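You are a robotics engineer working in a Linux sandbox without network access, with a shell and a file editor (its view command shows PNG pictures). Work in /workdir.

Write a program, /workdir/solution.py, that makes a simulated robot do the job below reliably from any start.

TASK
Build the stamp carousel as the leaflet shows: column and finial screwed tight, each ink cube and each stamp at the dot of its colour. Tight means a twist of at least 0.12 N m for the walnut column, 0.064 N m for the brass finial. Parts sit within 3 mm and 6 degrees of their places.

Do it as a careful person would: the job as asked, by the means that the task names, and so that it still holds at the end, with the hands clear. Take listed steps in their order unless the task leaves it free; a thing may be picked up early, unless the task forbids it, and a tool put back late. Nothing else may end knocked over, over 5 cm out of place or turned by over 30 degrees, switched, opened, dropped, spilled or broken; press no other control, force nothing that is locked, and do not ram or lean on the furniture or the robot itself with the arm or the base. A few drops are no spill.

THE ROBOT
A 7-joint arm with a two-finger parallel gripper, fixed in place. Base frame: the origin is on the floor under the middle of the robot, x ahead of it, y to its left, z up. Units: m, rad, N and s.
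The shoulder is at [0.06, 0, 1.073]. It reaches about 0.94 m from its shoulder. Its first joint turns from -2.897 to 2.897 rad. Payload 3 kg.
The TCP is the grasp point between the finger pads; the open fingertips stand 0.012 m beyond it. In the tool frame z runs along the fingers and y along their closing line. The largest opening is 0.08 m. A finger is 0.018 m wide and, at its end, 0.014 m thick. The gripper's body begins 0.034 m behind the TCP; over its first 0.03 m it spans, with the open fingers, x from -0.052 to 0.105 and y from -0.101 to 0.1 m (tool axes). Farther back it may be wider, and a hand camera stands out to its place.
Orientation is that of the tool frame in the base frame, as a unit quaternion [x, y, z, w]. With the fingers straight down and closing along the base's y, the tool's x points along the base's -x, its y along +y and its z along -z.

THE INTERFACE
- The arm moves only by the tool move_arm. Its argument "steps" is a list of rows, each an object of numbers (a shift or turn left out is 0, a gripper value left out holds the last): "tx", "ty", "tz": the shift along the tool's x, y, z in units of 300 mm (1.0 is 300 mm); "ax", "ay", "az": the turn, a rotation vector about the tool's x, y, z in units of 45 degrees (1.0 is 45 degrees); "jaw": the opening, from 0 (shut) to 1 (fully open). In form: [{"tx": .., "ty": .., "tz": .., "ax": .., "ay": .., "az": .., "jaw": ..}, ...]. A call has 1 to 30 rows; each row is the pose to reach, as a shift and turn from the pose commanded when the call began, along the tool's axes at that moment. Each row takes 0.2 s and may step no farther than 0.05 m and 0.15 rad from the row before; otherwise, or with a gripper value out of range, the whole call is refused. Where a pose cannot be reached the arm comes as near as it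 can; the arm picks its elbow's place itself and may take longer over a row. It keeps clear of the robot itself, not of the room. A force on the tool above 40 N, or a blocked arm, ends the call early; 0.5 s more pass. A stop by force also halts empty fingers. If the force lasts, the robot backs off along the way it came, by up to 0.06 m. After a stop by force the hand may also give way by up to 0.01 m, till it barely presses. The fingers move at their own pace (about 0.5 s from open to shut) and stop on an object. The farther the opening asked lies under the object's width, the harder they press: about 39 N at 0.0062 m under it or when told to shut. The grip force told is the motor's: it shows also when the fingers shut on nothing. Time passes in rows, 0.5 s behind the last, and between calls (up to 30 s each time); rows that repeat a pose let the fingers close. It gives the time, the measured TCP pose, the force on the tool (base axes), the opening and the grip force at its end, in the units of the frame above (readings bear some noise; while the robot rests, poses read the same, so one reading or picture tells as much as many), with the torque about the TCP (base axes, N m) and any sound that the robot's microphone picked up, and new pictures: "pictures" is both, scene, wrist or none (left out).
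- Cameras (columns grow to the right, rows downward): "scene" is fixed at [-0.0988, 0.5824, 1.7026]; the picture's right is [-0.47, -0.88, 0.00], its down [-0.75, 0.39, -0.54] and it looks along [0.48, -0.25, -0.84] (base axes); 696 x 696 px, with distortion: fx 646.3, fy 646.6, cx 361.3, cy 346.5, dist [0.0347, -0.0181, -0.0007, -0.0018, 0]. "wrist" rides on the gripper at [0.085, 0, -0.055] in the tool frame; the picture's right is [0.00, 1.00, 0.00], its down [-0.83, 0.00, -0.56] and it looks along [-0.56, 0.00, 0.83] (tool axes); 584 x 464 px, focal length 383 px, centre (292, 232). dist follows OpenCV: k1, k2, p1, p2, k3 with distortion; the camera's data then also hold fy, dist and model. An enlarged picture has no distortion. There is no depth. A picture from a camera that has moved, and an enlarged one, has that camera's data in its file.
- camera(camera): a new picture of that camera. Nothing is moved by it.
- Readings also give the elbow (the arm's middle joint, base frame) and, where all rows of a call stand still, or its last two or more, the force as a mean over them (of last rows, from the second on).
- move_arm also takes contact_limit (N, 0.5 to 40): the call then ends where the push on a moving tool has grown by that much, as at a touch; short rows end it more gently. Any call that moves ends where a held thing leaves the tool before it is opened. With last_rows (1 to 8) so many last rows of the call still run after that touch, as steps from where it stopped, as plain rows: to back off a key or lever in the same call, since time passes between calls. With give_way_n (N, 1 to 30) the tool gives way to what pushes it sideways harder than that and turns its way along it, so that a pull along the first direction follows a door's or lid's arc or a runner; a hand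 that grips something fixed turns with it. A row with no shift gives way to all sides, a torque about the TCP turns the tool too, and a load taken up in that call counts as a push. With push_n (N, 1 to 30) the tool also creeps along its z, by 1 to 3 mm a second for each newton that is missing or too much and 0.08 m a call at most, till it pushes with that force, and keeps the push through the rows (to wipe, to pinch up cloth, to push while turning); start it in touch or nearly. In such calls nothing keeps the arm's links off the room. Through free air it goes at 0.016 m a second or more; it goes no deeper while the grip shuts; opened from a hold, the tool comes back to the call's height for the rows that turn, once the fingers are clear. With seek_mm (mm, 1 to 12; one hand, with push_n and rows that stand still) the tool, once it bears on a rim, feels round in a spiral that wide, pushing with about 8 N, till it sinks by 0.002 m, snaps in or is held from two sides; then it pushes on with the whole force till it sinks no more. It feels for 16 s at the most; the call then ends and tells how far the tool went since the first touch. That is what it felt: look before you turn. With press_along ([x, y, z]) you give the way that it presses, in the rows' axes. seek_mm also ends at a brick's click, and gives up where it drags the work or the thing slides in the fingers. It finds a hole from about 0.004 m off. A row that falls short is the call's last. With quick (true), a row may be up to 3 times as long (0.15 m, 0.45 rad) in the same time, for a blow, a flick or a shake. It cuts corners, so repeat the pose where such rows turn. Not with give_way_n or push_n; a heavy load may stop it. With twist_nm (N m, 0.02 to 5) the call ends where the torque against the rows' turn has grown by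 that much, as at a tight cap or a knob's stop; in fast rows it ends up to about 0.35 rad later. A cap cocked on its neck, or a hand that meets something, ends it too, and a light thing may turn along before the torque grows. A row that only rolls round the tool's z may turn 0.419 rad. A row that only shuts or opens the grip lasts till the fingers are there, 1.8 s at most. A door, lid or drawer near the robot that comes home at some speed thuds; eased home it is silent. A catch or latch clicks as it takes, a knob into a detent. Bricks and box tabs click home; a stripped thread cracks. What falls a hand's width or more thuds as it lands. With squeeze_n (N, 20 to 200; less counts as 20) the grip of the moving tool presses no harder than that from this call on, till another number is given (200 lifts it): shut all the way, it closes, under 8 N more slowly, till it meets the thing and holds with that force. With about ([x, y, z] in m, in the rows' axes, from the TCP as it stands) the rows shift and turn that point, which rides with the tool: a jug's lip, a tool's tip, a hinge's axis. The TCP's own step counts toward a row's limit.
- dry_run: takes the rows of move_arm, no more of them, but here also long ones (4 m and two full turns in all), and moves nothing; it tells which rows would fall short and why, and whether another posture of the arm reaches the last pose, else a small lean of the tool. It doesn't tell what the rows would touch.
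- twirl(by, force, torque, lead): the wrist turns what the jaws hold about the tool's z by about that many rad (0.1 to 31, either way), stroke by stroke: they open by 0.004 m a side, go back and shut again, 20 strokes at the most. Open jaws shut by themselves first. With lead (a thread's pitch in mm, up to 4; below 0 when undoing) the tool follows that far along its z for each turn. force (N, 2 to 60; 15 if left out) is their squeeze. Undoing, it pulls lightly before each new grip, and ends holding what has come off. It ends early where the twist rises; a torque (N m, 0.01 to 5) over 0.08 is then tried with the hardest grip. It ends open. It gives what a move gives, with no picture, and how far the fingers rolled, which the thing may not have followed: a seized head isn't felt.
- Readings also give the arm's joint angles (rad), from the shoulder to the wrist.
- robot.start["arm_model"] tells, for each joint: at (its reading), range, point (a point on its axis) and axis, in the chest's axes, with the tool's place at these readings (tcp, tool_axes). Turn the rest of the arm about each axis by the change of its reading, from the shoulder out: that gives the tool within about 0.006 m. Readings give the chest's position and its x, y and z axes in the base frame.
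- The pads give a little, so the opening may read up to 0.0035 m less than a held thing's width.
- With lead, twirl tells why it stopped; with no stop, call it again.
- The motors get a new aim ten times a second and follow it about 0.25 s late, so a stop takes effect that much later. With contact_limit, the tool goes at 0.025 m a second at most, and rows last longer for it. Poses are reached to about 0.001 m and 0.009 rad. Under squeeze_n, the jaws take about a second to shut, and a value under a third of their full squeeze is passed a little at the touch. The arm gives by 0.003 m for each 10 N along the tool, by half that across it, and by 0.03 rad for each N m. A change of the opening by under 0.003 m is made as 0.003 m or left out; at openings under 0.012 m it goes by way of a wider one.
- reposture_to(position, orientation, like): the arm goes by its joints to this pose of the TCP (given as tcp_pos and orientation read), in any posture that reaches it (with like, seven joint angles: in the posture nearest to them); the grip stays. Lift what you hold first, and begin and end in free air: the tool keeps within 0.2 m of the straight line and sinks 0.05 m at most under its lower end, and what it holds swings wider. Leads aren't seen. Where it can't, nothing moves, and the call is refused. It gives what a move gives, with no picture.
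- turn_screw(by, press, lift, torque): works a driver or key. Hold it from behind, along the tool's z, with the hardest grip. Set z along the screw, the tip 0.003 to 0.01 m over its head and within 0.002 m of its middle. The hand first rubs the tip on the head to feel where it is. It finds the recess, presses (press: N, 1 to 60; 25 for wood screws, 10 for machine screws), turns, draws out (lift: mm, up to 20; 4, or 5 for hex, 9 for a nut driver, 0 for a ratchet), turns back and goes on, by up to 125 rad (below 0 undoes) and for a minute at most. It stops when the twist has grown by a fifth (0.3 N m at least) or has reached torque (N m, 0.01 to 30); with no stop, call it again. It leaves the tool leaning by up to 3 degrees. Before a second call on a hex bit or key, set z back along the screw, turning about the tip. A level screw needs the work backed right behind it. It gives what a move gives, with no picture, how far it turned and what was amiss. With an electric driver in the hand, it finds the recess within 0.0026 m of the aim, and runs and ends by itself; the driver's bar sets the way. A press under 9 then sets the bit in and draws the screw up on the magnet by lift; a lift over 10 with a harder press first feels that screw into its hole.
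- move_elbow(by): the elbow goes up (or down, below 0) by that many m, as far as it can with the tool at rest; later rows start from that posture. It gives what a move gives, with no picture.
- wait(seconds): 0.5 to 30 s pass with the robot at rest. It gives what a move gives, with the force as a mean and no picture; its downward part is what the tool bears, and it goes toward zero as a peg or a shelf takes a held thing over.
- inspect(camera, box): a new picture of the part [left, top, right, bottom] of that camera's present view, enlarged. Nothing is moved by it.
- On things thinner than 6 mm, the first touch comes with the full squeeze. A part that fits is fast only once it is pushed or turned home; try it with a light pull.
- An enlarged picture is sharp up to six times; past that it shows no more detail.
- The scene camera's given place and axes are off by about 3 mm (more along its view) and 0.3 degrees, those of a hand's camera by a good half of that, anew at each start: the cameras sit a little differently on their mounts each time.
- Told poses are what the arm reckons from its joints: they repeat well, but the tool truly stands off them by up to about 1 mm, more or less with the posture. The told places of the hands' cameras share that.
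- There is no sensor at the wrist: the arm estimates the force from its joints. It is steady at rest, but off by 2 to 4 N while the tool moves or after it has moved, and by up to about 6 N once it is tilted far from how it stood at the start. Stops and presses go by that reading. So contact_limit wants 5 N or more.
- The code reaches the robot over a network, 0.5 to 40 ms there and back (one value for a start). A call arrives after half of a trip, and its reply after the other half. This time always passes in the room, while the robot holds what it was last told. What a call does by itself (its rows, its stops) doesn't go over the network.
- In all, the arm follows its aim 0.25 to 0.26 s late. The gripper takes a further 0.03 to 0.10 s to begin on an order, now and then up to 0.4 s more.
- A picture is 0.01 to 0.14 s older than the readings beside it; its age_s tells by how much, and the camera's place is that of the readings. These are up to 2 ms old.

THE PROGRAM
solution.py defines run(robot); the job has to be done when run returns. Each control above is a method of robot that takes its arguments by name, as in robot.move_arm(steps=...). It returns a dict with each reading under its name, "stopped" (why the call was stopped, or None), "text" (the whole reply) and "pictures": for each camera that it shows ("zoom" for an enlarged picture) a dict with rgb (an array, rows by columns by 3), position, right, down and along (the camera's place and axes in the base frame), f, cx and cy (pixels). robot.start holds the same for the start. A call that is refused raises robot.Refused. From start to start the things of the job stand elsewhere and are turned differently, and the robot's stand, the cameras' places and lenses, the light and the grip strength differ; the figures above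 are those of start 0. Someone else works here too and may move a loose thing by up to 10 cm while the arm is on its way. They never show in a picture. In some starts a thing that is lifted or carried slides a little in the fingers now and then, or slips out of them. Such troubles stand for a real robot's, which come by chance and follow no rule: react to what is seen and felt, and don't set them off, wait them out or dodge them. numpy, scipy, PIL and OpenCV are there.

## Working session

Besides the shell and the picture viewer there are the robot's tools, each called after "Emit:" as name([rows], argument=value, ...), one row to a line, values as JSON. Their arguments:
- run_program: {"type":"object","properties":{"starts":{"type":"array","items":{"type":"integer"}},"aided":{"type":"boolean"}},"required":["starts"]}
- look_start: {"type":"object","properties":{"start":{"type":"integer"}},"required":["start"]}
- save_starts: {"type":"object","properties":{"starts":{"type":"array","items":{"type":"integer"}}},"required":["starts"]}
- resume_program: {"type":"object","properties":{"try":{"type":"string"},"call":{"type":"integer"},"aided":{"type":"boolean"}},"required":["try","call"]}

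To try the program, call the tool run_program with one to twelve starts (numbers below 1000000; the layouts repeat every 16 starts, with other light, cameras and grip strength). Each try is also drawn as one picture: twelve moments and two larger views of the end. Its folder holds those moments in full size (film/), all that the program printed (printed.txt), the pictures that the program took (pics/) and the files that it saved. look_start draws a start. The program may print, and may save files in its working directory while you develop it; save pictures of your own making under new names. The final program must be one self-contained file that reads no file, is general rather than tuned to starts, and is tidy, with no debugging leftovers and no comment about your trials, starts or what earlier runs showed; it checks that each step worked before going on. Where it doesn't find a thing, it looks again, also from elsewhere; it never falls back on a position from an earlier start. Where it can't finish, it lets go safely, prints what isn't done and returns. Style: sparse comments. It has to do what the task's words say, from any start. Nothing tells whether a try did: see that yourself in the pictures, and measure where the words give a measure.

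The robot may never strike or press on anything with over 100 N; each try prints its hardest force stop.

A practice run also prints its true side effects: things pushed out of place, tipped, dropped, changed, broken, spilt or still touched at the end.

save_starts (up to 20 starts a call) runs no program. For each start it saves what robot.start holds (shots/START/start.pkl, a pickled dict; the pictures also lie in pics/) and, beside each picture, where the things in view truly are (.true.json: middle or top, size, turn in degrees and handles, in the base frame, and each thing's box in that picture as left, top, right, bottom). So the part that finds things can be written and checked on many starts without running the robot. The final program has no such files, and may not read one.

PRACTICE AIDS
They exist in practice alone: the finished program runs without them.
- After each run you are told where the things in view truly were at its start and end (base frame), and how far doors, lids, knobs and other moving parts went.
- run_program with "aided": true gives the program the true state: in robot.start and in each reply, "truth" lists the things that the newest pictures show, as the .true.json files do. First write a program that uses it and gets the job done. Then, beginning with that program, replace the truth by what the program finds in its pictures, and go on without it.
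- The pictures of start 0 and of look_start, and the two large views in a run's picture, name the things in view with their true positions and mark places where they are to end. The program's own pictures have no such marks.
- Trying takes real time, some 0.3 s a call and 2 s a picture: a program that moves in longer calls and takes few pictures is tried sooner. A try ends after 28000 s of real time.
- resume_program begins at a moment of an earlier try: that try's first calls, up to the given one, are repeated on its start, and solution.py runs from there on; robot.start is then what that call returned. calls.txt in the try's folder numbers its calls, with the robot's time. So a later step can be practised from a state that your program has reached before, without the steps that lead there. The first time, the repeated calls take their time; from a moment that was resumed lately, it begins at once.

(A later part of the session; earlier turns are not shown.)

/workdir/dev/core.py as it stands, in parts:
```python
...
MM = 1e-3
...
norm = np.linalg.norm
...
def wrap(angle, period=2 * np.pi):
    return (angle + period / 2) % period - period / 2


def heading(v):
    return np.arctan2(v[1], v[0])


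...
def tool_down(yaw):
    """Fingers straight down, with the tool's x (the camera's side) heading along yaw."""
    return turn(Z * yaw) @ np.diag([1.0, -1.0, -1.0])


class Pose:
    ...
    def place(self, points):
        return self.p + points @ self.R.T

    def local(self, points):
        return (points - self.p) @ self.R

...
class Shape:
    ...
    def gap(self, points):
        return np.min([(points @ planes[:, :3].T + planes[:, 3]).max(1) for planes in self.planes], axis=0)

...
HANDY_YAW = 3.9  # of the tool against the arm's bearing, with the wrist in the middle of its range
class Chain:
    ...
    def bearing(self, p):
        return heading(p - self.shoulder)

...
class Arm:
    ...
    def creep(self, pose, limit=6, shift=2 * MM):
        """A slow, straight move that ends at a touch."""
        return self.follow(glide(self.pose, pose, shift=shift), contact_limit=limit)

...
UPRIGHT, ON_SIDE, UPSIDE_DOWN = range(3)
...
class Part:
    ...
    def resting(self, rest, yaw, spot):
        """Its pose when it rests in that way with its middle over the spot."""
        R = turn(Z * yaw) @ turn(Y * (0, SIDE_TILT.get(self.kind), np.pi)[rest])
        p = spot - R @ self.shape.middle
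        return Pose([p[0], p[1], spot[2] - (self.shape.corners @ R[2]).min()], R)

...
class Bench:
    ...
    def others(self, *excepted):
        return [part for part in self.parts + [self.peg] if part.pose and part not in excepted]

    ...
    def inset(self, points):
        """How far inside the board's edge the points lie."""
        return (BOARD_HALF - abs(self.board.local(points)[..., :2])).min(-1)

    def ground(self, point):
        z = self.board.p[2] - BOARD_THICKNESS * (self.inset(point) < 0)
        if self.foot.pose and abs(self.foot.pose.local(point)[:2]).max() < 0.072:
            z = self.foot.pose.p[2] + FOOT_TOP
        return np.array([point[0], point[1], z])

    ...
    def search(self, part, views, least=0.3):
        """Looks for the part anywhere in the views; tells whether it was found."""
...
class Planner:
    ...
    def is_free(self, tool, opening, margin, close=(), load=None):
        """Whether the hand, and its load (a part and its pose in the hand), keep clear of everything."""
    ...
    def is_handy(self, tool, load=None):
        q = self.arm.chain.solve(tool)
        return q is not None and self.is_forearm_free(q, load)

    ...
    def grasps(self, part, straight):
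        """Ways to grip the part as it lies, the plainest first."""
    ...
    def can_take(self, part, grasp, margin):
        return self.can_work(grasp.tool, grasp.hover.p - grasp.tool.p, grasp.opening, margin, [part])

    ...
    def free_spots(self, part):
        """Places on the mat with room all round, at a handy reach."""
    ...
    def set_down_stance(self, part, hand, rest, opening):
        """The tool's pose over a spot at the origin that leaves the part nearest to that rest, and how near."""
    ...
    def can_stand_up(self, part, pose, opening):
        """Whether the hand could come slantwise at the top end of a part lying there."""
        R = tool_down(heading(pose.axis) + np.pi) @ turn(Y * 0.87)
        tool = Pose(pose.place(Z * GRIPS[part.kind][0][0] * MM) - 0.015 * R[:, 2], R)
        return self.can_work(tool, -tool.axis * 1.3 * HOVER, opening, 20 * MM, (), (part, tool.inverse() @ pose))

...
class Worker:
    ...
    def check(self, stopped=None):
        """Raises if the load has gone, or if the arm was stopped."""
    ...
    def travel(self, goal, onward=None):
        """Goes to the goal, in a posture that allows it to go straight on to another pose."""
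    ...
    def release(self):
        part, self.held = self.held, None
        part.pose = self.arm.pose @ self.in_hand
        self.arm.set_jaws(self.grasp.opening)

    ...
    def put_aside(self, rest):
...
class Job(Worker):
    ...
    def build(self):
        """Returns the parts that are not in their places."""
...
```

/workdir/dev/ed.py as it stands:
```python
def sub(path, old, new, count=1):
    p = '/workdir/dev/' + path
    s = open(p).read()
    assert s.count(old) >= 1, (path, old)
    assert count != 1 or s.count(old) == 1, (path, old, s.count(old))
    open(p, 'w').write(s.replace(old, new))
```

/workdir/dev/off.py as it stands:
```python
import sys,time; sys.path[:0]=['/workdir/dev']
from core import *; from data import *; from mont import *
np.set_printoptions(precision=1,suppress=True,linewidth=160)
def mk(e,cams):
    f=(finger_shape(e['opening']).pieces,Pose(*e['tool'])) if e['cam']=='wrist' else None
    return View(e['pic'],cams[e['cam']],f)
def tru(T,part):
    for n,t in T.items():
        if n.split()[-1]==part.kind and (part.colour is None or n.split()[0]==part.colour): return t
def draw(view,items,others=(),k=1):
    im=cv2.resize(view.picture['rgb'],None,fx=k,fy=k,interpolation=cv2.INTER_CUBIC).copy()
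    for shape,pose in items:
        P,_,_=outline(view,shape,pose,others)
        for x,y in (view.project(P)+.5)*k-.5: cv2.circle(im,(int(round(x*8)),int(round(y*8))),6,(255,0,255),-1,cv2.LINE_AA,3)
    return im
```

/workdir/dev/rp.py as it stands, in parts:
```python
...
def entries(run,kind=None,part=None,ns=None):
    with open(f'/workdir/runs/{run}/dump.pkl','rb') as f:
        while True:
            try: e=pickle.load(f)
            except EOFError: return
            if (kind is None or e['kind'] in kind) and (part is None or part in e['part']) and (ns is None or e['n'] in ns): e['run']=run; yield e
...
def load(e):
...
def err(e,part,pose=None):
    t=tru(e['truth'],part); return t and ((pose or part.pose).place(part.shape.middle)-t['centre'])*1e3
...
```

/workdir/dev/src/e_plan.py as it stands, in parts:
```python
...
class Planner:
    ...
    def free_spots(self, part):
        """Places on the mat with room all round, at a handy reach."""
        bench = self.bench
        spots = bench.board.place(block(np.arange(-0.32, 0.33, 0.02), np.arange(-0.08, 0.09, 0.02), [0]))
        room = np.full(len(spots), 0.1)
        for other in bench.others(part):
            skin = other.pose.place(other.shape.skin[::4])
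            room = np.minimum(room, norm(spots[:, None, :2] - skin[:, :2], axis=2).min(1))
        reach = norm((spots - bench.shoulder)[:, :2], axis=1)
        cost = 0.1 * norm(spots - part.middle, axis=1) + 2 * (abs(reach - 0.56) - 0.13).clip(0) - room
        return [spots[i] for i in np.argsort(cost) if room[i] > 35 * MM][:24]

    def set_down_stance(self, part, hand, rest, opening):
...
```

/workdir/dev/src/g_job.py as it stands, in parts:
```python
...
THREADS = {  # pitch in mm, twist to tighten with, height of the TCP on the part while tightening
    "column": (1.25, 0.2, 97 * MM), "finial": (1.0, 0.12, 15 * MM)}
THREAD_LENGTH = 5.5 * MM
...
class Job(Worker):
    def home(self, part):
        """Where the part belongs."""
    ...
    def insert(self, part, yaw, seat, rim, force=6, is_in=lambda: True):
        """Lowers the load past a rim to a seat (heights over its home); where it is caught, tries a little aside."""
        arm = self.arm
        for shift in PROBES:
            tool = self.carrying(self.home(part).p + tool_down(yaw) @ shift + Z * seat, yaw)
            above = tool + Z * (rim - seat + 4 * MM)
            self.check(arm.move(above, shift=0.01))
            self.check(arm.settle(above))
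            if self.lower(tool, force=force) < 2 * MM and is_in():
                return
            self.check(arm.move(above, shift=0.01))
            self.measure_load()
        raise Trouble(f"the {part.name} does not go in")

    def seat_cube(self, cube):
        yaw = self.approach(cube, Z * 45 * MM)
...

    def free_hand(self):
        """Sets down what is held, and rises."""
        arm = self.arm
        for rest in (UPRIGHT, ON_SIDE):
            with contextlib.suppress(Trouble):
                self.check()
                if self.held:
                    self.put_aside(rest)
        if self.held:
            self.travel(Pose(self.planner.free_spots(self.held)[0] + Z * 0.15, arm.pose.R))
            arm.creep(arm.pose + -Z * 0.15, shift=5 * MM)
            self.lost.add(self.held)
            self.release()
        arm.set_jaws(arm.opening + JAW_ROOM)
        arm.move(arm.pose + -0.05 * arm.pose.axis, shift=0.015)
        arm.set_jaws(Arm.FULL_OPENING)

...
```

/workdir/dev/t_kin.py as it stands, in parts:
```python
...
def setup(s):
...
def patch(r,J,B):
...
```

```bash
cd /workdir/dev; cat src/d_bench.py; cat build.sh; cat tail.py; cat kin.sh; cat lg
```

```text
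# ---------------------------------------------------------------- the parts and the bench

FOOT_DOTS = {colour: np.array([x, y, 12.6]) * MM for colour, (x, y) in zip(("blue", "black", "red", "green"), RECESSES)}
WHEEL_DOTS = {colour: 34 * MM * level(-k * np.pi / 3) + 5.2 * MM * Z
              for k, colour in enumerate(("green", "yellow", "orange", "pink", "purple", "blue"))}
CUBE_ORDER = ("black", "blue", "green", "red")
STAMP_ORDER = ("yellow", "orange", "pink", "purple", "blue", "green")
UPRIGHT, ON_SIDE, UPSIDE_DOWN = range(3)
SIDE_TILT = {"cube": np.pi / 2, "finial": np.pi / 2, "column": np.pi / 2, "stamp": 1.66}
LANDMARKS = {"cube": (16,), "finial": (13,), "column": (5, 35, 65, 95), "stamp": (10, 55)}
FREE = np.array([30 * MM, 30 * MM, 5 * MM, 0.2, 0.2, 0.5])
LEVEL = np.array([30 * MM, 30 * MM, 3 * MM, 1e-4, 1e-4, 0.5])
ROCKING = np.array([30 * MM, 30 * MM, 1e-6, 0.005, 0.005, 0.5])


def rest_of(pose):
    return UPRIGHT if pose.tilt < 0.8 else ON_SIDE if pose.tilt < 2.4 else UPSIDE_DOWN


def merit(found):
    return found[0] + 0.6 * found[1]


def is_wrong_way_round(pose, views):
    """The finial's ends look alike, but for the dark hole in the lower one."""
    evidence = 0
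    for view, (height, sign) in itertools.product(views, ((0, -1), (21, 1))):
        facing = sign * pose.axis @ unit(view.pose.p - pose.p)
        hole, face = pose.place(ring(1.5, height) * MM), pose.place(ring(6, height) * MM)
        if facing > 0.25 and view.shows(face).all():
            hole, face = (np.median(sample(view.brightness, view.project(points))) for points in (hole, face))
            evidence += sign * facing * np.clip(0.8 - hole / max(face, 0.01), -0.2, 0.2)
    return evidence > 0


class Part:
    def __init__(self, kind, colour=None, cubes=()):
        self.kind, self.colour, self.cubes = kind, colour, cubes
        self.name = f"{colour} {kind}" if colour else kind
        self.shape = SHAPES[kind]
        self.coloured = self.shape.pieces[:{"cube": 1, "column": 3}.get(kind)]
        self.pose = None
        self.placed = False

    @property
    def dots(self):
        """The coloured dots on it; a cube that covers a dot stands in for it."""
        if self.kind == "wheel":
            return WHEEL_DOTS
        return {cube.colour: FOOT_DOTS[cube.colour] + Z * CUBE_HEIGHT * cube.placed for cube in self.cubes}

    @property
    def middle(self):
        return self.pose.place(self.shape.middle)

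    def resting(self, rest, yaw, spot):
        """Its pose when it rests in that way with its middle over the spot."""
        R = turn(Z * yaw) @ turn(Y * (0, SIDE_TILT.get(self.kind), np.pi)[rest])
        p = spot - R @ self.shape.middle
        return Pose([p[0], p[1], spot[2] - (self.shape.corners @ R[2]).min()], R)

    def yaws(self, rest):
        if rest == ON_SIDE:
            return np.arange(20) * np.pi / 10
        return np.arange(6) * np.pi / 12 if self.kind == "cube" else [0.0]


class Bench:
    """Where the board and the parts are believed to be."""

    def __init__(self, shoulder):
        self.shoulder = shoulder
        self.board = None
        self.cubes = [Part("cube", colour) for colour in CUBE_ORDER]
        self.stamps = [Part("stamp", colour) for colour in STAMP_ORDER]
        self.foot, self.wheel, self.peg = Part("foot", cubes=self.cubes), Part("wheel"), Part("peg")
        self.column, self.finial = Part("column", "walnut"), Part("finial", "brass")
        self.parts = [self.foot, self.wheel, *self.stamps, self.column, self.finial, *self.cubes[::-1]]

    def others(self, *excepted):
        return [part for part in self.parts + [self.peg] if part.pose and part not in excepted]

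    def fitted(self):
        return [part for part in self.parts if part.placed]

    @property
    def top_base(self):
        return self.wheel if self.wheel.placed else self.foot

    def is_base(self, part):
        """Whether it is the foot or the wheel, and known to stand level at its proper height."""
        return part.placed and bool(part.dots)

    def hangs(self, part):
        """Whether it is a stamp whose neck is in a notch of the mounted wheel."""
        if part.kind != "stamp" or not self.wheel.placed:
            return False
        x, y, z = self.wheel.pose.local(part.pose.p)
        return np.hypot(x, y) < 0.085 and -0.05 < z < -0.02

    def map_board(self, views, z=None):
        """Lays a rectangle round the teal mat; without a height, the mat's width tells it."""
        plane = views[0].pose.p[2] - 1 if z is None else z
        points = []
        for view in views:
            mat = cv2.morphologyEx((view.likeness("teal") > 0.5).astype(np.uint8), cv2.MORPH_OPEN, np.ones((5, 5)))
            outlines = cv2.findContours(mat, cv2.RETR_EXTERNAL, cv2.CHAIN_APPROX_SIMPLE)[0]
            large = [line[:, 0] for line in outlines if cv2.contourArea(line) > 0.012 * mat.size]
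            points += [view.on_plane(line.astype(float), plane)[:, :2] for line in large]
        if not points:
            raise Trouble("the board is not in view")
        centre, sides, angle = cv2.minAreaRect(np.vstack(points).astype(np.float32))
        centre = np.r_[centre, plane]
        if z is None:
            centre += (views[0].pose.p - centre) * (1 - 2 * MAT_HALF_WIDTH / min(sides))
        yaw = np.radians(angle) + (np.pi / 2 if sides[1] > sides[0] else 0)
        if level(yaw + np.pi / 2) @ (centre - self.shoulder) < 0:
            yaw += np.pi
        self.board = Pose(centre, turn(Z * yaw))

    def inset(self, points):
        """How far inside the board's edge the points lie."""
        return (BOARD_HALF - abs(self.board.local(points)[..., :2])).min(-1)

    def ground(self, point):
        z = self.board.p[2] - BOARD_THICKNESS * (self.inset(point) < 0)
        if self.foot.pose and abs(self.foot.pose.local(point)[:2]).max() < 0.072:
            z = self.foot.pose.p[2] + FOOT_TOP
        return np.array([point[0], point[1], z])

    def is_plausible(self, part, pose):
        middle = pose.place(part.shape.middle)
        if self.inset(middle) < -0.2 or self.board.local(middle)[1] > LEAFLET_FRONT:
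            return False
        core = pose.place(part.shape.middle + 0.5 * (part.shape.corners - part.shape.middle))
        return self.is_base(part) or all(np.mean(other.shape.gap(other.pose.local(core)) < 0) < 0.3
                                         for other in self.others(part, self.peg))

    def settle(self, part, pose, views):
        """Fits the part to the views; it is taken to be level unless they speak against that."""
        others = self.others(part, self.peg)
        if self.is_base(part):
            return fit(part.shape, pose, views, others, ROCKING)
        pose = fit(part.shape, pose, views, others, FREE, Pose(pose.place(part.shape.middle)))
        if part is self.finial and is_wrong_way_round(pose, views):
            pose = pose.turned(pose.R[:, 1] * np.pi, pose.place(10.2 * MM * Z))
            pose = fit(part.shape, pose, views, others, FREE, Pose(pose.place(part.shape.middle)))
        up = Z * np.sign(pose.axis[2])
        lean = angle_between(pose.axis, up)
        if lean > 0.4:
            return pose
        levelled = pose.turned(swing(pose.axis, up), pose.place(part.shape.middle))
        levelled = fit(part.shape, levelled, views, others, LEVEL, reaches=(2, 1.2, 0.7))
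        gain = self.edge_share(part, pose, views) - self.edge_share(part, levelled, views)
        return pose if lean > 0.06 and gain > 0.05 else levelled

    def edge_share(self, part, pose, views):
        others = self.others(part, self.peg)
        shares, counts = np.array([edge_match(part.shape, pose, view, others) for view in views]).T
        return shares @ counts / (counts.sum() + 10)

    def quality(self, part, pose, views):
        """How well the views bear out the part's edges and its colour there."""
        others = self.others(part, self.peg)
        colour = max(colour_match(part, pose, view, others, np.zeros((1, 2)))[0] for view in views)
        return self.edge_share(part, pose, views), colour

    def best_of(self, part, guesses, views, shifts, keep=3):
        others = self.others(part, self.peg)
        ranked = []
        for pose in guesses:
            scores = rough_match(part, pose, views, others, shifts)
            ranked.append((scores.max(), pose + shifts[scores.argmax()]))
        best = (0, 0, None)
        for _, pose in sorted(ranked, key=lambda entry: -entry[0])[:keep]:
            pose = self.settle(part, pose, views)
            edges, colour = self.quality(part, pose, views)
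            in_view = part.dots or any(view.shows(pose.place(part.shape.middle[None]))[0] for view in views)
            if in_view and self.is_plausible(part, pose):
                best = max(best, (edges, colour, pose), key=merit)
        return best

    def guesses(self, part, views, rest):
        if part.dots:
            z = part.pose.p[2] if part.placed else self.board.p[2]
            return [pose for view in views if rest == UPRIGHT for pose in poses_from_dots(view, part.dots, z)[:2]]
        poses = []
        for view in views:
            spots = [pixel for pixel in colour_spots(view, part.colour, self.board.p[2], 12 * MM, 20)
                     if self.is_unexplained(part, view, pixel)]
            for pixel, yaw, height in itertools.product(spots[:8 if rest == UPRIGHT else 4], part.yaws(rest), LANDMARKS[part.kind]):
                pose = part.resting(rest, yaw, self.ground(view.on_plane(pixel, self.board.p[2] + 0.02)))
                mark = pose.place(Z * height * MM)
                pose = pose + (view.on_plane(pixel, mark[2]) - mark)
                pose = part.resting(rest, yaw, self.ground(pose.place(part.shape.middle)))
                if not any(norm(pose.p - p.p) < 8 * MM and norm(pose.R - p.R) < 0.01 for p in poses):
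                    poses.append(pose)
        return [pose for pose in poses if self.is_plausible(part, pose)]

    def is_unexplained(self, part, view, pixel):
        point = view.on_plane(pixel, self.board.p[2])
        if self.inset(point) < -0.22 or self.board.local(point)[1] > LEAFLET_FRONT + 0.05:
            return False
        for other in self.others(part, self.peg):
            if other.dots:
                dots = other.pose.place(np.array(list(other.dots.values())))
                if norm(view.on_plane(pixel, dots[0, 2]) - dots, axis=1).min() < 8 * MM:
                    return False
            elif other.shape.hides(other.pose.local(point[None]), other.pose.local(view.pose.p))[0]:
                return False
        return True

    def search(self, part, views, least=0.3):
        """Looks for the part anywhere in the views; tells whether it was found."""
        shifts = shift_grid(12 * MM, 2 * MM)
        best = (0, 0, None)
        for rest in (UPRIGHT, UPSIDE_DOWN, ON_SIDE):
            if rest != UPSIDE_DOWN or part.kind == "cube":
                best = max(best, self.best_of(part, self.guesses(part, views, rest), views, shifts), key=merit)
            if merit(best) > 0.8:
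                break
        return self.accept(part, best, least)

    def remeasure(self, part, views):
        """Looks for the part close to where it is believed to be; tells whether it was found."""
        shifts = shift_grid(6 * MM, 1.5 * MM, np.array([0] if self.is_base(part) else [-6, -3, 0, 3, 6]) * MM)
        best = self.best_of(part, [part.pose], views, shifts)
        if not part.dots and (best[0] < 0.62 or best[2].tilt > 0.01):
            leans = [part.pose.turned(0.27 * level(k * np.pi / 3), part.middle) for k in range(6)]
            leans.append(part.pose.turned(swing(part.pose.axis, Z), part.middle))
            best = max(best, self.best_of(part, leans, views, shifts), key=merit)
        return self.accept(part, best, 0.42, 0.55)

    def accept(self, part, found, least, least_without_colour=1):
        edges, colour, pose = found
        if edges < (least if colour > 0.15 else least_without_colour):
            return False
        if self.is_base(part):
            self.move_base(part, pose)
        else:
            part.pose = pose
        return True

    def move_base(self, base, pose):
        """What is fitted goes along with a base, but only the stamps turn with the wheel."""
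        old = base.pose
        new = Pose(pose.p if norm(pose.p - old.p) > 2.5 * MM else old.p, turn(Z * pose.yaw))
        for part in self.fitted():
            if base is self.foot or part is base or part.kind == "stamp":
                part.pose = new @ old.inverse() @ part.pose
            else:
                part.pose = part.pose + (new.p - old.p)
#!/bin/bash
cd /workdir; cat dev/src/[a-z]_*.py > dev/core.py
if [ "$1" = final ]; then cp dev/core.py solution.py; else cat dev/core.py dev/tail.py $1 > solution.py; fi


# ================================================================ DEV ONLY
import time as _time, pickle as _pickle, traceback as _tb
np.set_printoptions(precision=1, suppress=True, linewidth=200)
_LOG = open("log.txt", "w", buffering=1)
_S = {"job": None, "truth": {}, "n": 0, "clock": 0, "last": None, "dump": []}
def _log(*a): print("%4d %6.1f" % (_S["n"], _S["clock"]), *a, file=_LOG)
def _tru(part):
    for n, t in _S["truth"].items():
        if n.split()[-1] == part.kind and (part.colour is None or n.split()[0] == part.colour): return t
def _desc(part, pose):
    if pose is None: return "None"
    m = pose.place(part.shape.middle); t = _tru(part)
    s = "%s t%.1f y%.1f" % (m * 1e3, np.degrees(pose.tilt), np.degrees(pose.yaw))
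    return s + (" ERR %s tt%s" % ((m - t["centre"]) * 1e3, t["tilt"]) if t else "")
class _Robot:
    def __init__(s, r): s._r = r; s.start = r.start; s.Refused = r.Refused; s.take(r.start)
    def take(s, r):
        _S["clock"] = r.get("clock", _S["clock"])
        if r.get("truth"): _S["truth"].update({t["name"]: t for t in r["truth"]})
    def __getattr__(s, n):
        def f(**k):
            try: r = getattr(s._r, n)(**k)
            except s._r.Refused as e: _log("REFUSED", n, e); raise
            _S["n"] += 1; s.take(r)
            for p in (r.get("pictures") or {}).values(): p["call"] = _S["n"]
            std = ("clock", "tcp_pos", "orientation", "contact_force", "torque", "opening", "gripper_force", "joint angles", "elbow", "chest", "stops so far", "mean force", "truth", "pic", "joints allow", "hardest")
            ex = [l.replace("the force on the tool changed by as much as was asked", "TOUCH").split("; the commanded")[0][:170] for l in r["text"].split("\n") if l and not l.startswith(std)] if n not in ("camera", "inspect") else []
            if ex or n in ("reposture_to", "move_elbow"): _log("   ", n, np.array(r["tcp_pos"]) * 1e3, "F", r["contact_force"], "op", r["opening"], ex, "q", np.round(r["joint angles"], 1))
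            return r
        return f
def _wrap(cls, name, post=None, pre=None):
    f = getattr(cls, name)
    def g(self, *a, **k):
        if pre: pre(self, *a, **k)
        r = f(self, *a, **k)
        if post: post(self, r, *a, **k)
        return r
    setattr(cls, name, g)
def _draw(tag, part, pose, views, others):
    ims = []
    for v in views[:3]:
        im = v.picture["rgb"].copy()
        if pose is not None:
            for x, y in v.project(outline(v, part.shape, pose, others)[0]): cv2.circle(im, (int(x * 8), int(y * 8)), 5, (255, 0, 255), -1, cv2.LINE_AA, 3)
        ims.append(cv2.resize(im, (584, 464)))
    cv2.imwrite("v%04d_%s_%s.jpg" % (_S["n"], tag, part.name.replace(" ", "_")), np.hstack(ims)[..., ::-1])
def _pp(p): return p and (p.p, p.R)
def _state(kind, part, views):
    j = _S["job"]; b = j.bench
    e = dict(kind=kind, n=_S["n"], part=part.name, board=_pp(b.board), shoulder=b.shoulder, parts={p.name: (_pp(p.pose), p.placed) for p in b.parts + [b.peg]},
             cams={c.name: (c.gains, _pp(c.correction)) for c in (j.wrist, j.scene)}, truth=dict(_S["truth"]), tool=_pp(j.arm.pose), in_hand=_pp(j.in_hand),
             views=[dict({k: x for k, x in v.picture.items() if k != "rgb"}, cam=v.camera.name, fingers=v.fingers and (v.fingers[0], _pp(v.fingers[1]))) for v in views])
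    with open("dump.pkl", "ab") as f: _pickle.dump(e, f)
_wrap(Job, "__init__", post=lambda s, r, *a: _S.update(job=s))
_wrap(Bench, "accept", pre=lambda s, part, found, *a: (_log("  see", part.name, "e%.2f c%.2f" % found[:2], _desc(part, found[2])), _S.update(last=found[2])))
_wrap(Bench, "remeasure", pre=lambda s, part, views: _state("rem", part, views), post=lambda s, r, part, views, **k: _draw("rem" if r else "REMFAIL", part, _S["last"] or part.pose, views, s.others(part, s.peg)))
_wrap(Bench, "search", pre=lambda s, part, views, *a: _state("search", part, views), post=lambda s, r, part, views, *a: (_S["n"] > 40 or not r) and _draw("search" if r else "SEARCHFAIL", part, _S["last"], views, s.others(part, s.peg)))
_wrap(Worker, "look", post=lambda s, r, *a, **k: (_S.update(view=r), _S.pop("loading", 0) and _state("load", s.held, [r])))
_wrap(Worker, "measure_load", pre=lambda s: _S.update(ih=s.in_hand, loading=1), post=lambda s, r: (_log("  load", s.held.name, "e%.2f" % edge_match(s.held.shape, s.held.pose, _S["view"], [])[0], "d", (s.in_hand.p - _S["ih"].p) * 1e3, "rot", np.degrees(turn_vector(s.in_hand.R @ _S["ih"].R.T)), "p", s.in_hand.p * 1e3, _desc(s.held, s.held.pose).partition("ERR")[2]), _draw("load", s.held, s.held.pose, [_S["view"]], [])))
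_wrap(Worker, "take", pre=lambda s, part, g: _log(" take", part.name, g.style[0], "pitch %.0f lean %.0f" % (np.degrees(g.style[1]), np.degrees(g.lean))), post=lambda s, r, *a: _log("  opening", s.arm.opening, s.arm.grip))
_wrap(Worker, "lower", post=lambda s, r, *a, **k: _log("  lowered to %.1f" % (r * 1e3)))
_wrap(Worker, "put_aside", pre=lambda s, rest: _log(" put_aside", rest))
_wrap(Worker, "find", pre=lambda s, part: _log(" FIND", part.name))
_wrap(Worker, "unwind", pre=lambda s, g: _log(" UNWIND", s.arm.joints))
_wrap(Worker, "make_room", pre=lambda s, part, m: _log(" MAKE_ROOM", part.name))
_wrap(Worker, "calibrate", post=lambda s, r: _log(" mount", s.wrist.correction.p * 1e3, turn_vector(s.wrist.correction.R) * 1e3, _desc(s.bench.foot, s.bench.foot.pose)))
_wrap(Job, "is_home", post=lambda s, r, part, leeway=1: leeway < 3 and part.pose and _log("  home?", r, part.name, s.home(part).local(part.pose.p) * 1e3))
_wrap(Job, "catch_thread", post=lambda s, r: _log("  caught", r))
_wrap(Job, "attempt", pre=lambda s, step, *a, **k: _log("STEP", step.__name__, *[getattr(p, "name", p) for p in a]))
_init = Trouble.__init__
def _ti(s, *a): _log("TROUBLE", *a); _init(s, *a)
Trouble.__init__ = _ti
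_run = run
def run(robot):
    t = _time.process_time()
    try: _run(_Robot(robot))
    except Exception: _log(_tb.format_exc()); raise
    _log("END cpu %.0f" % (_time.process_time() - t))
#!/bin/bash
cd /workdir/dev; export OMP_NUM_THREADS=1
printf '%s\n' "$@" | xargs -P2 -I{} sh -c 'timeout ${T:-100} python3 t_kin.py {} || echo {} TIMEOUT' 2>&1 | sed -e 's/ stamp//g; s/ None//' | cut -c1-${W:-400}
#!/bin/bash
# lg RUN [from to]: condensed log
sed -e 's/  */ /g' -e 's/\[ /[/g' /workdir/runs/$1/log.txt | awk -v a=${2:-0} -v b=${3:-99999} '$1>=a && $1<=b' | grep -E -e "${G:-.}" | cut -c1-${W:-150}
```

```bash
cd /workdir/dev; cat t_kin.py; T=200 W=900 ./kin.sh 7:22
```

```text
"""Kinematic dry run of the whole job with perfect perception."""
from off import *
import pickle, core, collections
np.set_printoptions(precision=1,suppress=True,linewidth=170)
class Refused(Exception): pass
class R:
    Refused=Refused
    def __init__(s,st):
        s.start=st; s.C=Chain(st); s.q=s.C.at.copy(); s.op=.08; s.n=0; s.job=None; s.ev=[]; s.lim=np.array(st['arm_model']['range']).T
    def rep(s,stop=None,**k):
        s.n+=1; t=s.C.forward(s.q)[0]
        return dict({'tcp_pos':t.p,'orientation':Rotation.from_matrix(t.R).as_quat(),'joint angles':s.q.copy(),'opening':s.op,'gripper_force':30,'stopped':stop},**k)
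    def move_arm(s,steps,**k):
        t=last=s.C.forward(s.q)[0]
        for r in steps:
            p=t@Pose(np.array([r.get(a,0) for a in('tx','ty','tz')])*.3,turn(np.array([r.get(a,0) for a in('ax','ay','az')])*np.pi/4))
            if norm(p.p-last.p)>.05 or norm(turn_vector(p.R@last.R.T))>.15: s.ev.append('ROW'); raise Refused('row')
            last=p; q=s.C.reach(s.q,p)
            if q is None or np.any((q<s.lim[0])|(q>s.lim[1])): s.ev.append(f'LIMIT{s.q}'); break
            s.q=q
            if 'jaw' in r: s.op=r['jaw']*.08 or s.w
        return s.rep()
    def reposture_to(s,position,orientation,like):
        s.ev.append('U*' if s.job.held else 'U'); s.q=np.array(like); return s.rep()
    def twirl(s,**k): return s.rep('torque asked for')
def setup(s):
    st=pickle.load(open(f'/workdir/shots/{s}/start.pkl','rb')); T=truths(s); r=R(st); J=Job(r); r.job=J; B=J.bench
    tb=T.get('teal craft board')
    if tb: B.board=Pose([*tb['centre'][:2],.7495],turn(Z*np.radians(tb['yaw'])))
    else: B.map_board([View(st['pictures']['scene'],Camera('scene',None))],.7495)
    for p in B.parts:
        t=tru(T,p)
        if t is None: p.pose=p.resting(0,0,B.ground(B.board.place(np.array([-.2,-.16,0])))); continue
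        c=np.array(t['centre']); Rm=turn(Z*np.radians(t['yaw']))
        if t['tilt']:
            if p.kind=='cube': Rm=turn(B.board.R[:,0]*np.radians(t['tilt']))@Rm
            else: Rm=Rm@turn(Y*np.radians(t['tilt']))
        p.pose=Pose(c-Rm@p.shape.middle,Rm)
    B.peg.pose=B.column.pose
    return r,J,B
def patch(r,J,B):
    J.look=lambda *a:None; B.remeasure=lambda *a:True; B.search=lambda *a:True
    def ml(): J.held.pose=J.arm.pose@J.in_hand
    J.measure_load=ml
    def lower(tool,force=0): J.arm.creep(tool); return 0
    J.lower=lower
    def survey():
        J.sweep(WHOLE_BOARD); core.fit=lambda sh,p,*a,**k:p; core.edge_match=lambda *a:(1,1); J.calibrate(); B.foot.placed=True
    J.survey=survey
    take=J.take
    def tk(part,g):
        r.w=g.width; 
        if g.lean>.2 or g.style[0]!=GRIPS[part.kind][0][0]: r.ev.append('%s h%d l%d'%(part.name,g.style[0],np.degrees(g.lean)))
        take(part,g)
    J.take=tk
    mr=J.make_room; J.make_room=lambda p,m:(r.ev.append('ROOM:'+p.name),mr(p,m))[1]
    pa=J.put_aside; J.put_aside=lambda rest:(r.ev.append('>%d'%rest),pa(rest))
    ct=J.catch_thread; J.catch_thread=lambda:ct() or True
def main(s,seed=None):
    t0=time.time(); r,J,B=setup(s); patch(r,J,B)
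    if seed is not None:
        rng=np.random.default_rng(seed); inst=J.install; done=set(); victims=rng.choice(len(B.parts)-2,3,replace=False)+2
        def install(p):
            if B.parts.index(p) in victims and p not in done:
                done.add(p); c=p.middle
                for _ in range(50):
                    rest=rng.choice([1,2]) if p.kind in('cube','finial') else 1
                    pose=p.resting(rest,rng.uniform(0,6.3),B.ground(c+rng.uniform(-.08,.08,3)))
                    sk=pose.place(p.shape.skin)
                    if B.inset(sk).min()>0 and all(o.shape.gap(o.pose.local(sk)).min()>.001 for o in B.others(p)): p.pose=pose; r.ev.append(f'[{p.name} rest{rest} r{norm((p.middle-B.shoulder)[:2]):.2f}]'); break
            inst(p)
        J.install=install
    import io
    with contextlib.redirect_stdout(io.StringIO()) as f: miss=J.build()
    print(s,seed,'%ds'%(time.time()-t0),r.n,' '.join(r.ev)[:600],dict(collections.Counter(f.getvalue().replace('Mishap: ','').splitlines())) or '',miss or '',flush=True)
if __name__=='__main__':
    for a in sys.argv[1:]: main(*map(int,a.split(':')))
7 22 173s 1590 [black cube rest2 r0.52] >2 black cube h9 l24 >1 U black cube h14 l26 >0 >0 U [brass finial rest2 r0.56] >2 brass finial h8 l28 >1 >1 brass finial h13 l50 >0 U [blue rest1 r0.71] >1 >1 >1 >1 >1 >1 >1 >1 >1 >1 >1 >1 >1 >1 >1 >1 >1 >1 >1 >1 >1 >1 >1 >1 >1 >1 >1 >1 >1 >1 >1 >1 >1 >1 >1 >1 >1 >1 >1 >1 >1 >1 >1 >1 >1 >1 >1 >1 U >1 >1 >1 >1 >1 >1 >1 >1 >1 >1 >1 >1 >1 >1 >1 >1 >1 >1 >1 >1 >1 >1 >1 >1 {'the blue cannot be taken': 6} ['blue']
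```

```bash
cd /workdir/dev; cat > t_dbg.py <<'E'
from t_kin import *
import t_kin
s,seed=7,22
r,J,B=setup(s); patch(r,J,B)
rng=np.random.default_rng(seed); inst=J.install; done=set(); victims=rng.choice(len(B.parts)-2,3,replace=False)+2
class Stop(Exception): pass
cnt=[0]
pa=J.put_aside
def pa2(rest):
    part=J.held
    pa(rest)
    if part.name=='blue stamp':
        cnt[0]+=1
        print('put',rest,B.board.local(part.middle)*1e3,'r',norm((part.middle-B.shoulder)[:2]),'axis hd',np.degrees(wrap(heading(part.pose.axis)-J.arm.chain.bearing(part.middle))),J.planner.can_stand_up(part,part.pose,J.grasp.opening))
        if cnt[0]==2:
            pickle.dump({p.name:(p.pose.p,p.pose.R,p.placed) for p in B.parts},open('/tmp/st.pkl','wb')); raise Stop
J.put_aside=pa2
def install(p):
    if B.parts.index(p) in victims and p not in done:
        done.add(p); c=p.middle
        for _ in range(50):
            rest=rng.choice([1,2]) if p.kind in('cube','finial') else 1
            pose=p.resting(rest,rng.uniform(0,6.3),B.ground(c+rng.uniform(-.08,.08,3)))
            sk=pose.place(p.shape.skin)
            if B.inset(sk).min()>0 and all(o.shape.gap(o.pose.local(sk)).min()>.001 for o in B.others(p)): p.pose=pose; break
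    inst(p)
J.install=install
try: J.build()
except Stop: pass
part=[p for p in B.parts if p.name=='blue stamp'][0]
P=J.planner
for p in B.parts: print(p.name,B.board.local(p.middle)*1e3,p.placed)
print('shoulder',B.board.local(B.shoulder)*1e3)
gs=P.grasps(part,False); spots=P.free_spots(part)
for g in gs:
    m=P.set_down_stance(part,g.hand,0,g.opening)[1]
    if m<1: print(g.style[0],'%.0f'%np.degrees(g.style[1]),g.style[2],'lean %.0f'%np.degrees(g.lean),'miss %.2f'%m,P.can_take(part,g,.004),P.is_free(g.tool,g.opening,.004,[part]),P.is_handy(g.tool),P.is_handy(g.hover))
E
OMP_NUM_THREADS=1 timeout 300 python3 t_dbg.py | cut -c1-150 | head -70
```

```text
put 1 [220.   -0.   14.3] r 0.671382004195452 axis hd 55.31557216811564 False
put 1 [220.   -0.   14.3] r 0.6713820024209087 axis hd 55.31604012881326 False
foot [ 6.9  9.7 14.5] True
wheel [  6.9   9.7 122.5] True
yellow stamp [ 58.8  39.8 104.5] True
orange stamp [ 58.9 -20.2 104.5] True
pink stamp [  6.9 -50.3 104.5] True
purple stamp [-45.  -20.3 104.5] True
blue stamp [220.   -0.   14.3] False
green stamp [ 340.  -104.    31.5] False
walnut column [ 6.9  9.7 80. ] True
brass finial [  6.9   9.7 144.3] True
red cube [-37.1 -34.3  22.5] True
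green cube [ 50.9 -34.2  22.5] True
blue cube [50.9 53.8 22.5] True
black cube [-37.1  53.7  22.5] True
shoulder [ -66.7 -607.1  323.2]
53 52 0.007 lean 43 miss 0.03 False False False False
53 48 0.007 lean 47 miss 0.00 False False False False
53 -60 0.007 lean 35 miss 0.00 False False False False
53 44 0.007 lean 51 miss 0.00 False False False False
53 52 0.009000000000000001 lean 43 miss 0.02 False False False False
53 -56 0.007 lean 39 miss 0.00 False False False False
53 40 0.007 lean 55 miss 0.00 False False False False
53 48 0.009000000000000001 lean 47 miss 0.00 False False False False
53 -52 0.007 lean 43 miss 0.00 False False False False
53 -60 0.009000000000000001 lean 35 miss 0.00 False False False False
53 44 0.009000000000000001 lean 51 miss 0.00 False False False False
53 -48 0.007 lean 47 miss 0.00 False False False False
53 -56 0.009000000000000001 lean 39 miss 0.00 False False False False
53 40 0.009000000000000001 lean 55 miss 0.00 False False False False
53 -44 0.007 lean 51 miss 0.00 False False False False
53 -52 0.009000000000000001 lean 43 miss 0.00 False False False False
53 -40 0.007 lean 55 miss 0.00 False False False False
53 52 0.007 lean 45 miss 0.03 False False False True
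53 -48 0.009000000000000001 lean 47 miss 0.00 False False False False
53 52 0.007 lean 45 miss 0.03 False False False False
53 48 0.007 lean 49 miss 0.00 False False False False
53 -44 0.009000000000000001 lean 51 miss 0.00 False False False False
53 48 0.007 lean 49 miss 0.00 False False False False
53 44 0.007 lean 53 miss 0.00 False False False False
53 -40 0.009000000000000001 lean 55 miss 0.00 False False False False
53 44 0.007 lean 53 miss 0.00 False False False False
53 -60 0.007 lean 38 miss 0.00 False False False False
53 -60 0.007 lean 38 miss 0.00 False False False False
30 -60 0.007 lean 35 miss 0.00 False False False False
53 40 0.007 lean 57 miss 0.00 False False False False
53 52 0.009000000000000001 lean 45 miss 0.02 False False False True
53 -56 0.007 lean 42 miss 0.00 False False False False
53 52 0.009000000000000001 lean 45 miss 0.02 False False False False
53 40 0.007 lean 57 miss 0.00 False False False False
53 -56 0.007 lean 42 miss 0.00 False False False False
30 -56 0.007 lean 39 miss 0.00 False False False False
53 48 0.009000000000000001 lean 49 miss 0.00 False False False False
30 40 0.007 lean 55 miss 0.02 False False False False
53 -52 0.007 lean 45 miss 0.00 False False False False
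53 48 0.009000000000000001 lean 49 miss 0.00 False False False False
53 -52 0.007 lean 45 miss 0.00 False False False False
53 44 0.009000000000000001 lean 53 miss 0.00 False False False False
30 -52 0.007 lean 43 miss 0.00 False False False False
53 -48 0.007 lean 49 miss 0.00 False False False False
53 44 0.009000000000000001 lean 53 miss 0.00 False False False False
53 -60 0.009000000000000001 lean 38 miss 0.00 False False False False
53 -48 0.007 lean 49 miss 0.00 False False False False
53 -60 0.009000000000000001 lean 38 miss 0.00 False False False False
30 -60 0.009000000000000001 lean 35 miss 0.00 False False False False
53 40 0.009000000000000001 lean 57 miss 0.00 False False False False
30 -48 0.007 lean 47 miss 0.00 False False False False
53 -44 0.007 lean 53 miss 0.00 False False False False
53 -56 0.009000000000000001 lean 42 miss 0.00 False False False False
```

```bash
cd /workdir/dev; python3 - <<'E'
from ed import sub
sub('src/e_plan.py','''        return [spots[i] for i in np.argsort(cost) if room[i] > 35 * MM][:24]
''','''        chosen = []
        for i in np.argsort(cost):
            if room[i] > 35 * MM and all(norm(spots[i] - spot) > 35 * MM for spot in chosen):
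                chosen.append(spots[i])
        return chosen[:24]
''')
E
./build.sh; T=200 W=900 ./kin.sh 7:22 13:24
```

```text
13 24 13s 506 [blue cube rest2 r0.67] LIMIT[1.1 0.5 0.4 1.6 0.4 1.2 2.1] U blue cube h9 l32 >1 >1 U blue cube h14 l50 >0 [green cube rest1 r0.51] >1 green cube h14 l54 >0 [purple rest1 r0.66] purple h7 l0 >1 U purple h53 l35 >0 >1 green h53 l43 >0  
7 22 19s 513 [black cube rest2 r0.52] >2 black cube h9 l48 >1 black cube h14 l50 >0 >0 U [brass finial rest2 r0.56] >2 brass finial h8 l28 >1 brass finial h13 l30 >0 [blue rest1 r0.71] >1 blue h53 l43 >0  
```

```bash
cd /workdir/dev; python3 - <<'E'
from ed import sub
sub('src/g_job.py','''        arm = self.arm
        for rest in (UPRIGHT, ON_SIDE):
            with contextlib.suppress(Trouble):
                self.check()
                if self.held:
                    self.put_aside(rest)
        if self.held:
            self.travel(Pose(self.planner.free_spots(self.held)[0] + Z * 0.15, arm.pose.R))
            arm.creep(arm.pose + -Z * 0.15, shift=5 * MM)
''','''        arm = self.arm
        if self.is_on_thread():
            self.release()
        for rest in (UPRIGHT, ON_SIDE):
            with contextlib.suppress(Trouble, self.robot.Refused):
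                self.check()
                if self.held:
                    self.put_aside(rest)
        if self.held:
            spot = self.planner.free_spots(self.held)[0]
            self.travel(Pose(spot + Z * 0.15, tool_down(arm.chain.bearing(spot) + HANDY_YAW)))
            arm.creep(arm.pose + -Z * 0.15, shift=5 * MM)
''')
sub('src/g_job.py','''    def free_hand(self):
''','''    def is_on_thread(self):
        if not self.held or self.held.kind not in THREADS:
            return False
        return norm(self.arm.pose.place(self.in_hand.p) - self.home(self.held).p) < THREAD_LENGTH + 2 * MM

    def free_hand(self):
''')
E
./build.sh; cat rp.py; cat t_survey.py; ls /workdir/runs | tail -8
```

```text
import sys,time,pickle,glob; sys.path[:0]=['/workdir/dev']
from core import *; from mont import *
from PIL import Image
np.set_printoptions(precision=1,suppress=True,linewidth=160)
def P(x): return x and Pose(*x)
def entries(run,kind=None,part=None,ns=None):
    with open(f'/workdir/runs/{run}/dump.pkl','rb') as f:
        while True:
            try: e=pickle.load(f)
            except EOFError: return
            if (kind is None or e['kind'] in kind) and (part is None or part in e['part']) and (ns is None or e['n'] in ns): e['run']=run; yield e
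import functools
@functools.cache
def files(run):
    calls=[int(l.split()[0]) for l in open(f'/workdir/runs/{run}/calls.txt') if l.split()[-1] in('camera','inspect')]
    fs=sorted(glob.glob(f'/workdir/runs/{run}/pics/*.png'),key=lambda f:int(f.split('/')[-1].split('_')[0]))[2:]
    assert len(fs)==len(calls),(len(fs),len(calls))
    return dict(zip(calls,fs))
def load(e):
    B=Bench(e['shoulder']); B.board=P(e['board'])
    for p in B.parts+[B.peg]: p.pose,p.placed=P(e['parts'][p.name][0]),e['parts'][p.name][1]
    cams={}
    for n,(g,c) in e['cams'].items(): cams[n]=Camera(n,None); cams[n].gains=g; cams[n].correction=P(c)
    V=[]
    for v in e['views']:
        f=files(e['run'])[v['call']]
        V.append(View(dict(v,rgb=np.array(Image.open(f).convert('RGB'))),cams[v['cam']],v['fingers'] and (v['fingers'][0],P(v['fingers'][1]))))
    return B,next(p for p in B.parts if p.name==e['part']),V
def tru(T,part):
    for n,t in T.items():
        if n.split()[-1]==part.kind and (part.colour is None or n.split()[0]==part.colour): return t
def err(e,part,pose=None):
    t=tru(e['truth'],part); return t and ((pose or part.pose).place(part.shape.middle)-t['centre'])*1e3
def draw(view,items,others=(),k=1):
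    im=cv2.resize(view.picture['rgb'],None,fx=k,fy=k,interpolation=cv2.INTER_CUBIC).copy()
    for shape,pose in items:
        Q,_,_=outline(view,shape,pose,others)
        for x,y in (view.project(Q)+.5)*k-.5: cv2.circle(im,(int(round(x*8)),int(round(y*8))),6,(255,0,255),-1,cv2.LINE_AA,3)
    return im
def ims(run,names,cols=2,size=(584,464)):
    out=[]
    for n in names:
        im=np.array(Image.open(glob.glob(f'/workdir/runs/{run}/v{n}*')[0]))
        out+=[im[:,i:i+584] for i in range(0,im.shape[1],584)]
    mont(out,cols,size,path='/workdir/dev/t.jpg')
if __name__=='__main__': ims(sys.argv[1],sys.argv[3:],int(sys.argv[2]),(584,464) if int(sys.argv[2])<3 else (420,334))
from off import *
import pickle
sel=[int(a) for a in sys.argv[1:]]
for s,L,T in surveys():
    if sel and s not in sel: continue
    t0=time.time()
    cams={n:Camera(n,None) for n in('wrist','scene')}; B=Bench(np.array([.06,0,1.07]))
    for n,tag in(('wrist','survey'),('scene','scene')): cams[n].balance(mk([e for e in L['pics'] if e['tag']==tag][0],cams))
    V={tag:[mk(e,cams) for e in L['pics'] if e['tag']==tag] for tag in('survey','scene','calib')}
    B.map_board(V['scene'][:1]); tb=T['teal craft board']; print(s,'board',(B.board.p-[*tb['centre'][:2],.7495])*1e3,round(np.degrees(B.board.yaw)-tb['yaw'],1),end=' ')
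    pose=B.best_of(B.foot,[p for v in V['survey'] for z in B.board.p[2]+np.arange(-8,9)*4*MM for p in poses_from_dots(v,FOOT_DOTS,z)[:1]],V['survey'],shift_grid(2*MM,2*MM))[2]
    tf=np.array([*T['carousel foot']['centre'][:2],.7495]); print('dots',(pose.p-tf)*1e3,end=' ')
    pose=B.settle(B.foot,pose,V['survey']); print('fit',(pose.p-tf)*1e3,end=' ')
    pose=fit(B.foot.shape,pose,V['survey']+V['calib'],[],LEVEL,mount_slack=[2*MM]*3+[.004]*3,reaches=(4,4,3,2,1.2,.7)); B.foot.pose=pose
    c=cams['wrist'].correction; print('cal',(pose.p-tf)*1e3,'mount',c.p*1e3,turn_vector(c.R)*1e3)
    B.map_board(V['survey'],pose.p[2]); 0 and print('   board',(B.board.p-[*tb['centre'][:2],.7495])*1e3,round(np.degrees(B.board.yaw)-tb['yaw'],1),'footq',np.round(B.quality(B.foot,pose,V['calib']),2).tolist())
    for part in B.parts[1:]:
        t1=time.time(); B.search(part,V['survey']); pose=part.pose; e,c=B.quality(part,pose,V['survey']) if pose else (0,0); t=tru(T,part)
        err=(part.middle-t['centre'])*1e3 if pose else None
        if pose is None or norm(err)>2.5 or e<.5 or c<.35 or abs(t['tilt']-np.degrees(pose.tilt))>4: print('   %-13s e%.2f c%.2f'%(part.name,e,c),err,pose and round(np.degrees(pose.tilt)),t['tilt'],'%.1fs'%(time.time()-t1))
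    print('   time %.0f'%(time.time()-t0))
    pickle.dump((cams,B.board,{p.name:p.pose for p in B.parts}),open(f'/tmp/sv{s}.pkl','wb'))
    mont([draw(v,[(p.shape,p.pose) for p in B.others()]) for v in V['survey']],3,path=f'/tmp/sv{s}.png')
012_start2
013_start2
013_start9
014_start9
015_start1
015_start14
015_start3
015_start5
```

```bash
cd /workdir/dev; cat > t_col.py <<'E'
from rp import *
for run in ('015_start14','015_start1','015_start3','015_start5'):
    es=[e for e in entries(run,('search',)) if e['n']<20]
    e=es[0]; B,part,V=load(e); t0=time.time()
    for p in B.parts[1:]:
        ok=B.search(p,V,0.4); er=err(e,p) if ok else None
        if not ok or er is None or norm(er)>4: print(run,p.name,ok,er, p.pose and np.degrees(p.pose.tilt))
    print(run,'%.0fs'%(time.time()-t0),flush=True)
E
OMP_NUM_THREADS=1 timeout 500 python3 t_col.py
```

```text
015_start14 wheel True [-1.1  2.   5.2] 0.0001177774478617065
015_start14 yellow stamp True [-1.3  1.4  3.9] 0.00011561936248935265
015_start14 orange stamp True [-1.2  1.7  4. ] 0.00011511072644527882
015_start14 walnut column True [-0.6  1.   4.2] 0.00011558152892731571
015_start14 brass finial True [-2.1  2.   2.9] 179.99988532068653
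015_start14 red cube True [-1.5  2.   5.4] 12.607324770165812
015_start14 green cube True [0.4 3.1 6.7] 0.00011491108209437703
015_start14 blue cube True [-0.9  2.1  4.1] 0.00011468884744110154
015_start14 6s
015_start1 orange stamp False None None
015_start1 6s
015_start3 yellow stamp True [-1.  -1.5  3.6] 0.00011559414149052732
015_start3 pink stamp True [-0.6 -0.9  3.8] 0.00011532898800411445
015_start3 5s
015_start5 wheel True [ 1.1 -3.   5. ] 0.00011489522244595502
015_start5 orange stamp True [ 1.1 -2.   4.2] 0.0001153100251384023
015_start5 pink stamp True [ 0.2 -2.2  4.3] 0.00011563512282018599
015_start5 purple stamp True [ 0.  -2.1  3.9] 0.00011779910751313114
015_start5 green stamp True [ 0.6 -2.9  5.7] 0.00011472379853891535
015_start5 walnut column True [ 0.7 -2.6  3.8] 0.0001207176761918815
015_start5 red cube True [ 0.5 -2.2  4.4] 0.00011484128325842543
015_start5 green cube True [ 3.2 -4.5  0.6] 9.611392605335462
015_start5 black cube True [ 0.9 -3.2  4.9] 0.0001147206216063991
015_start5 5s
```

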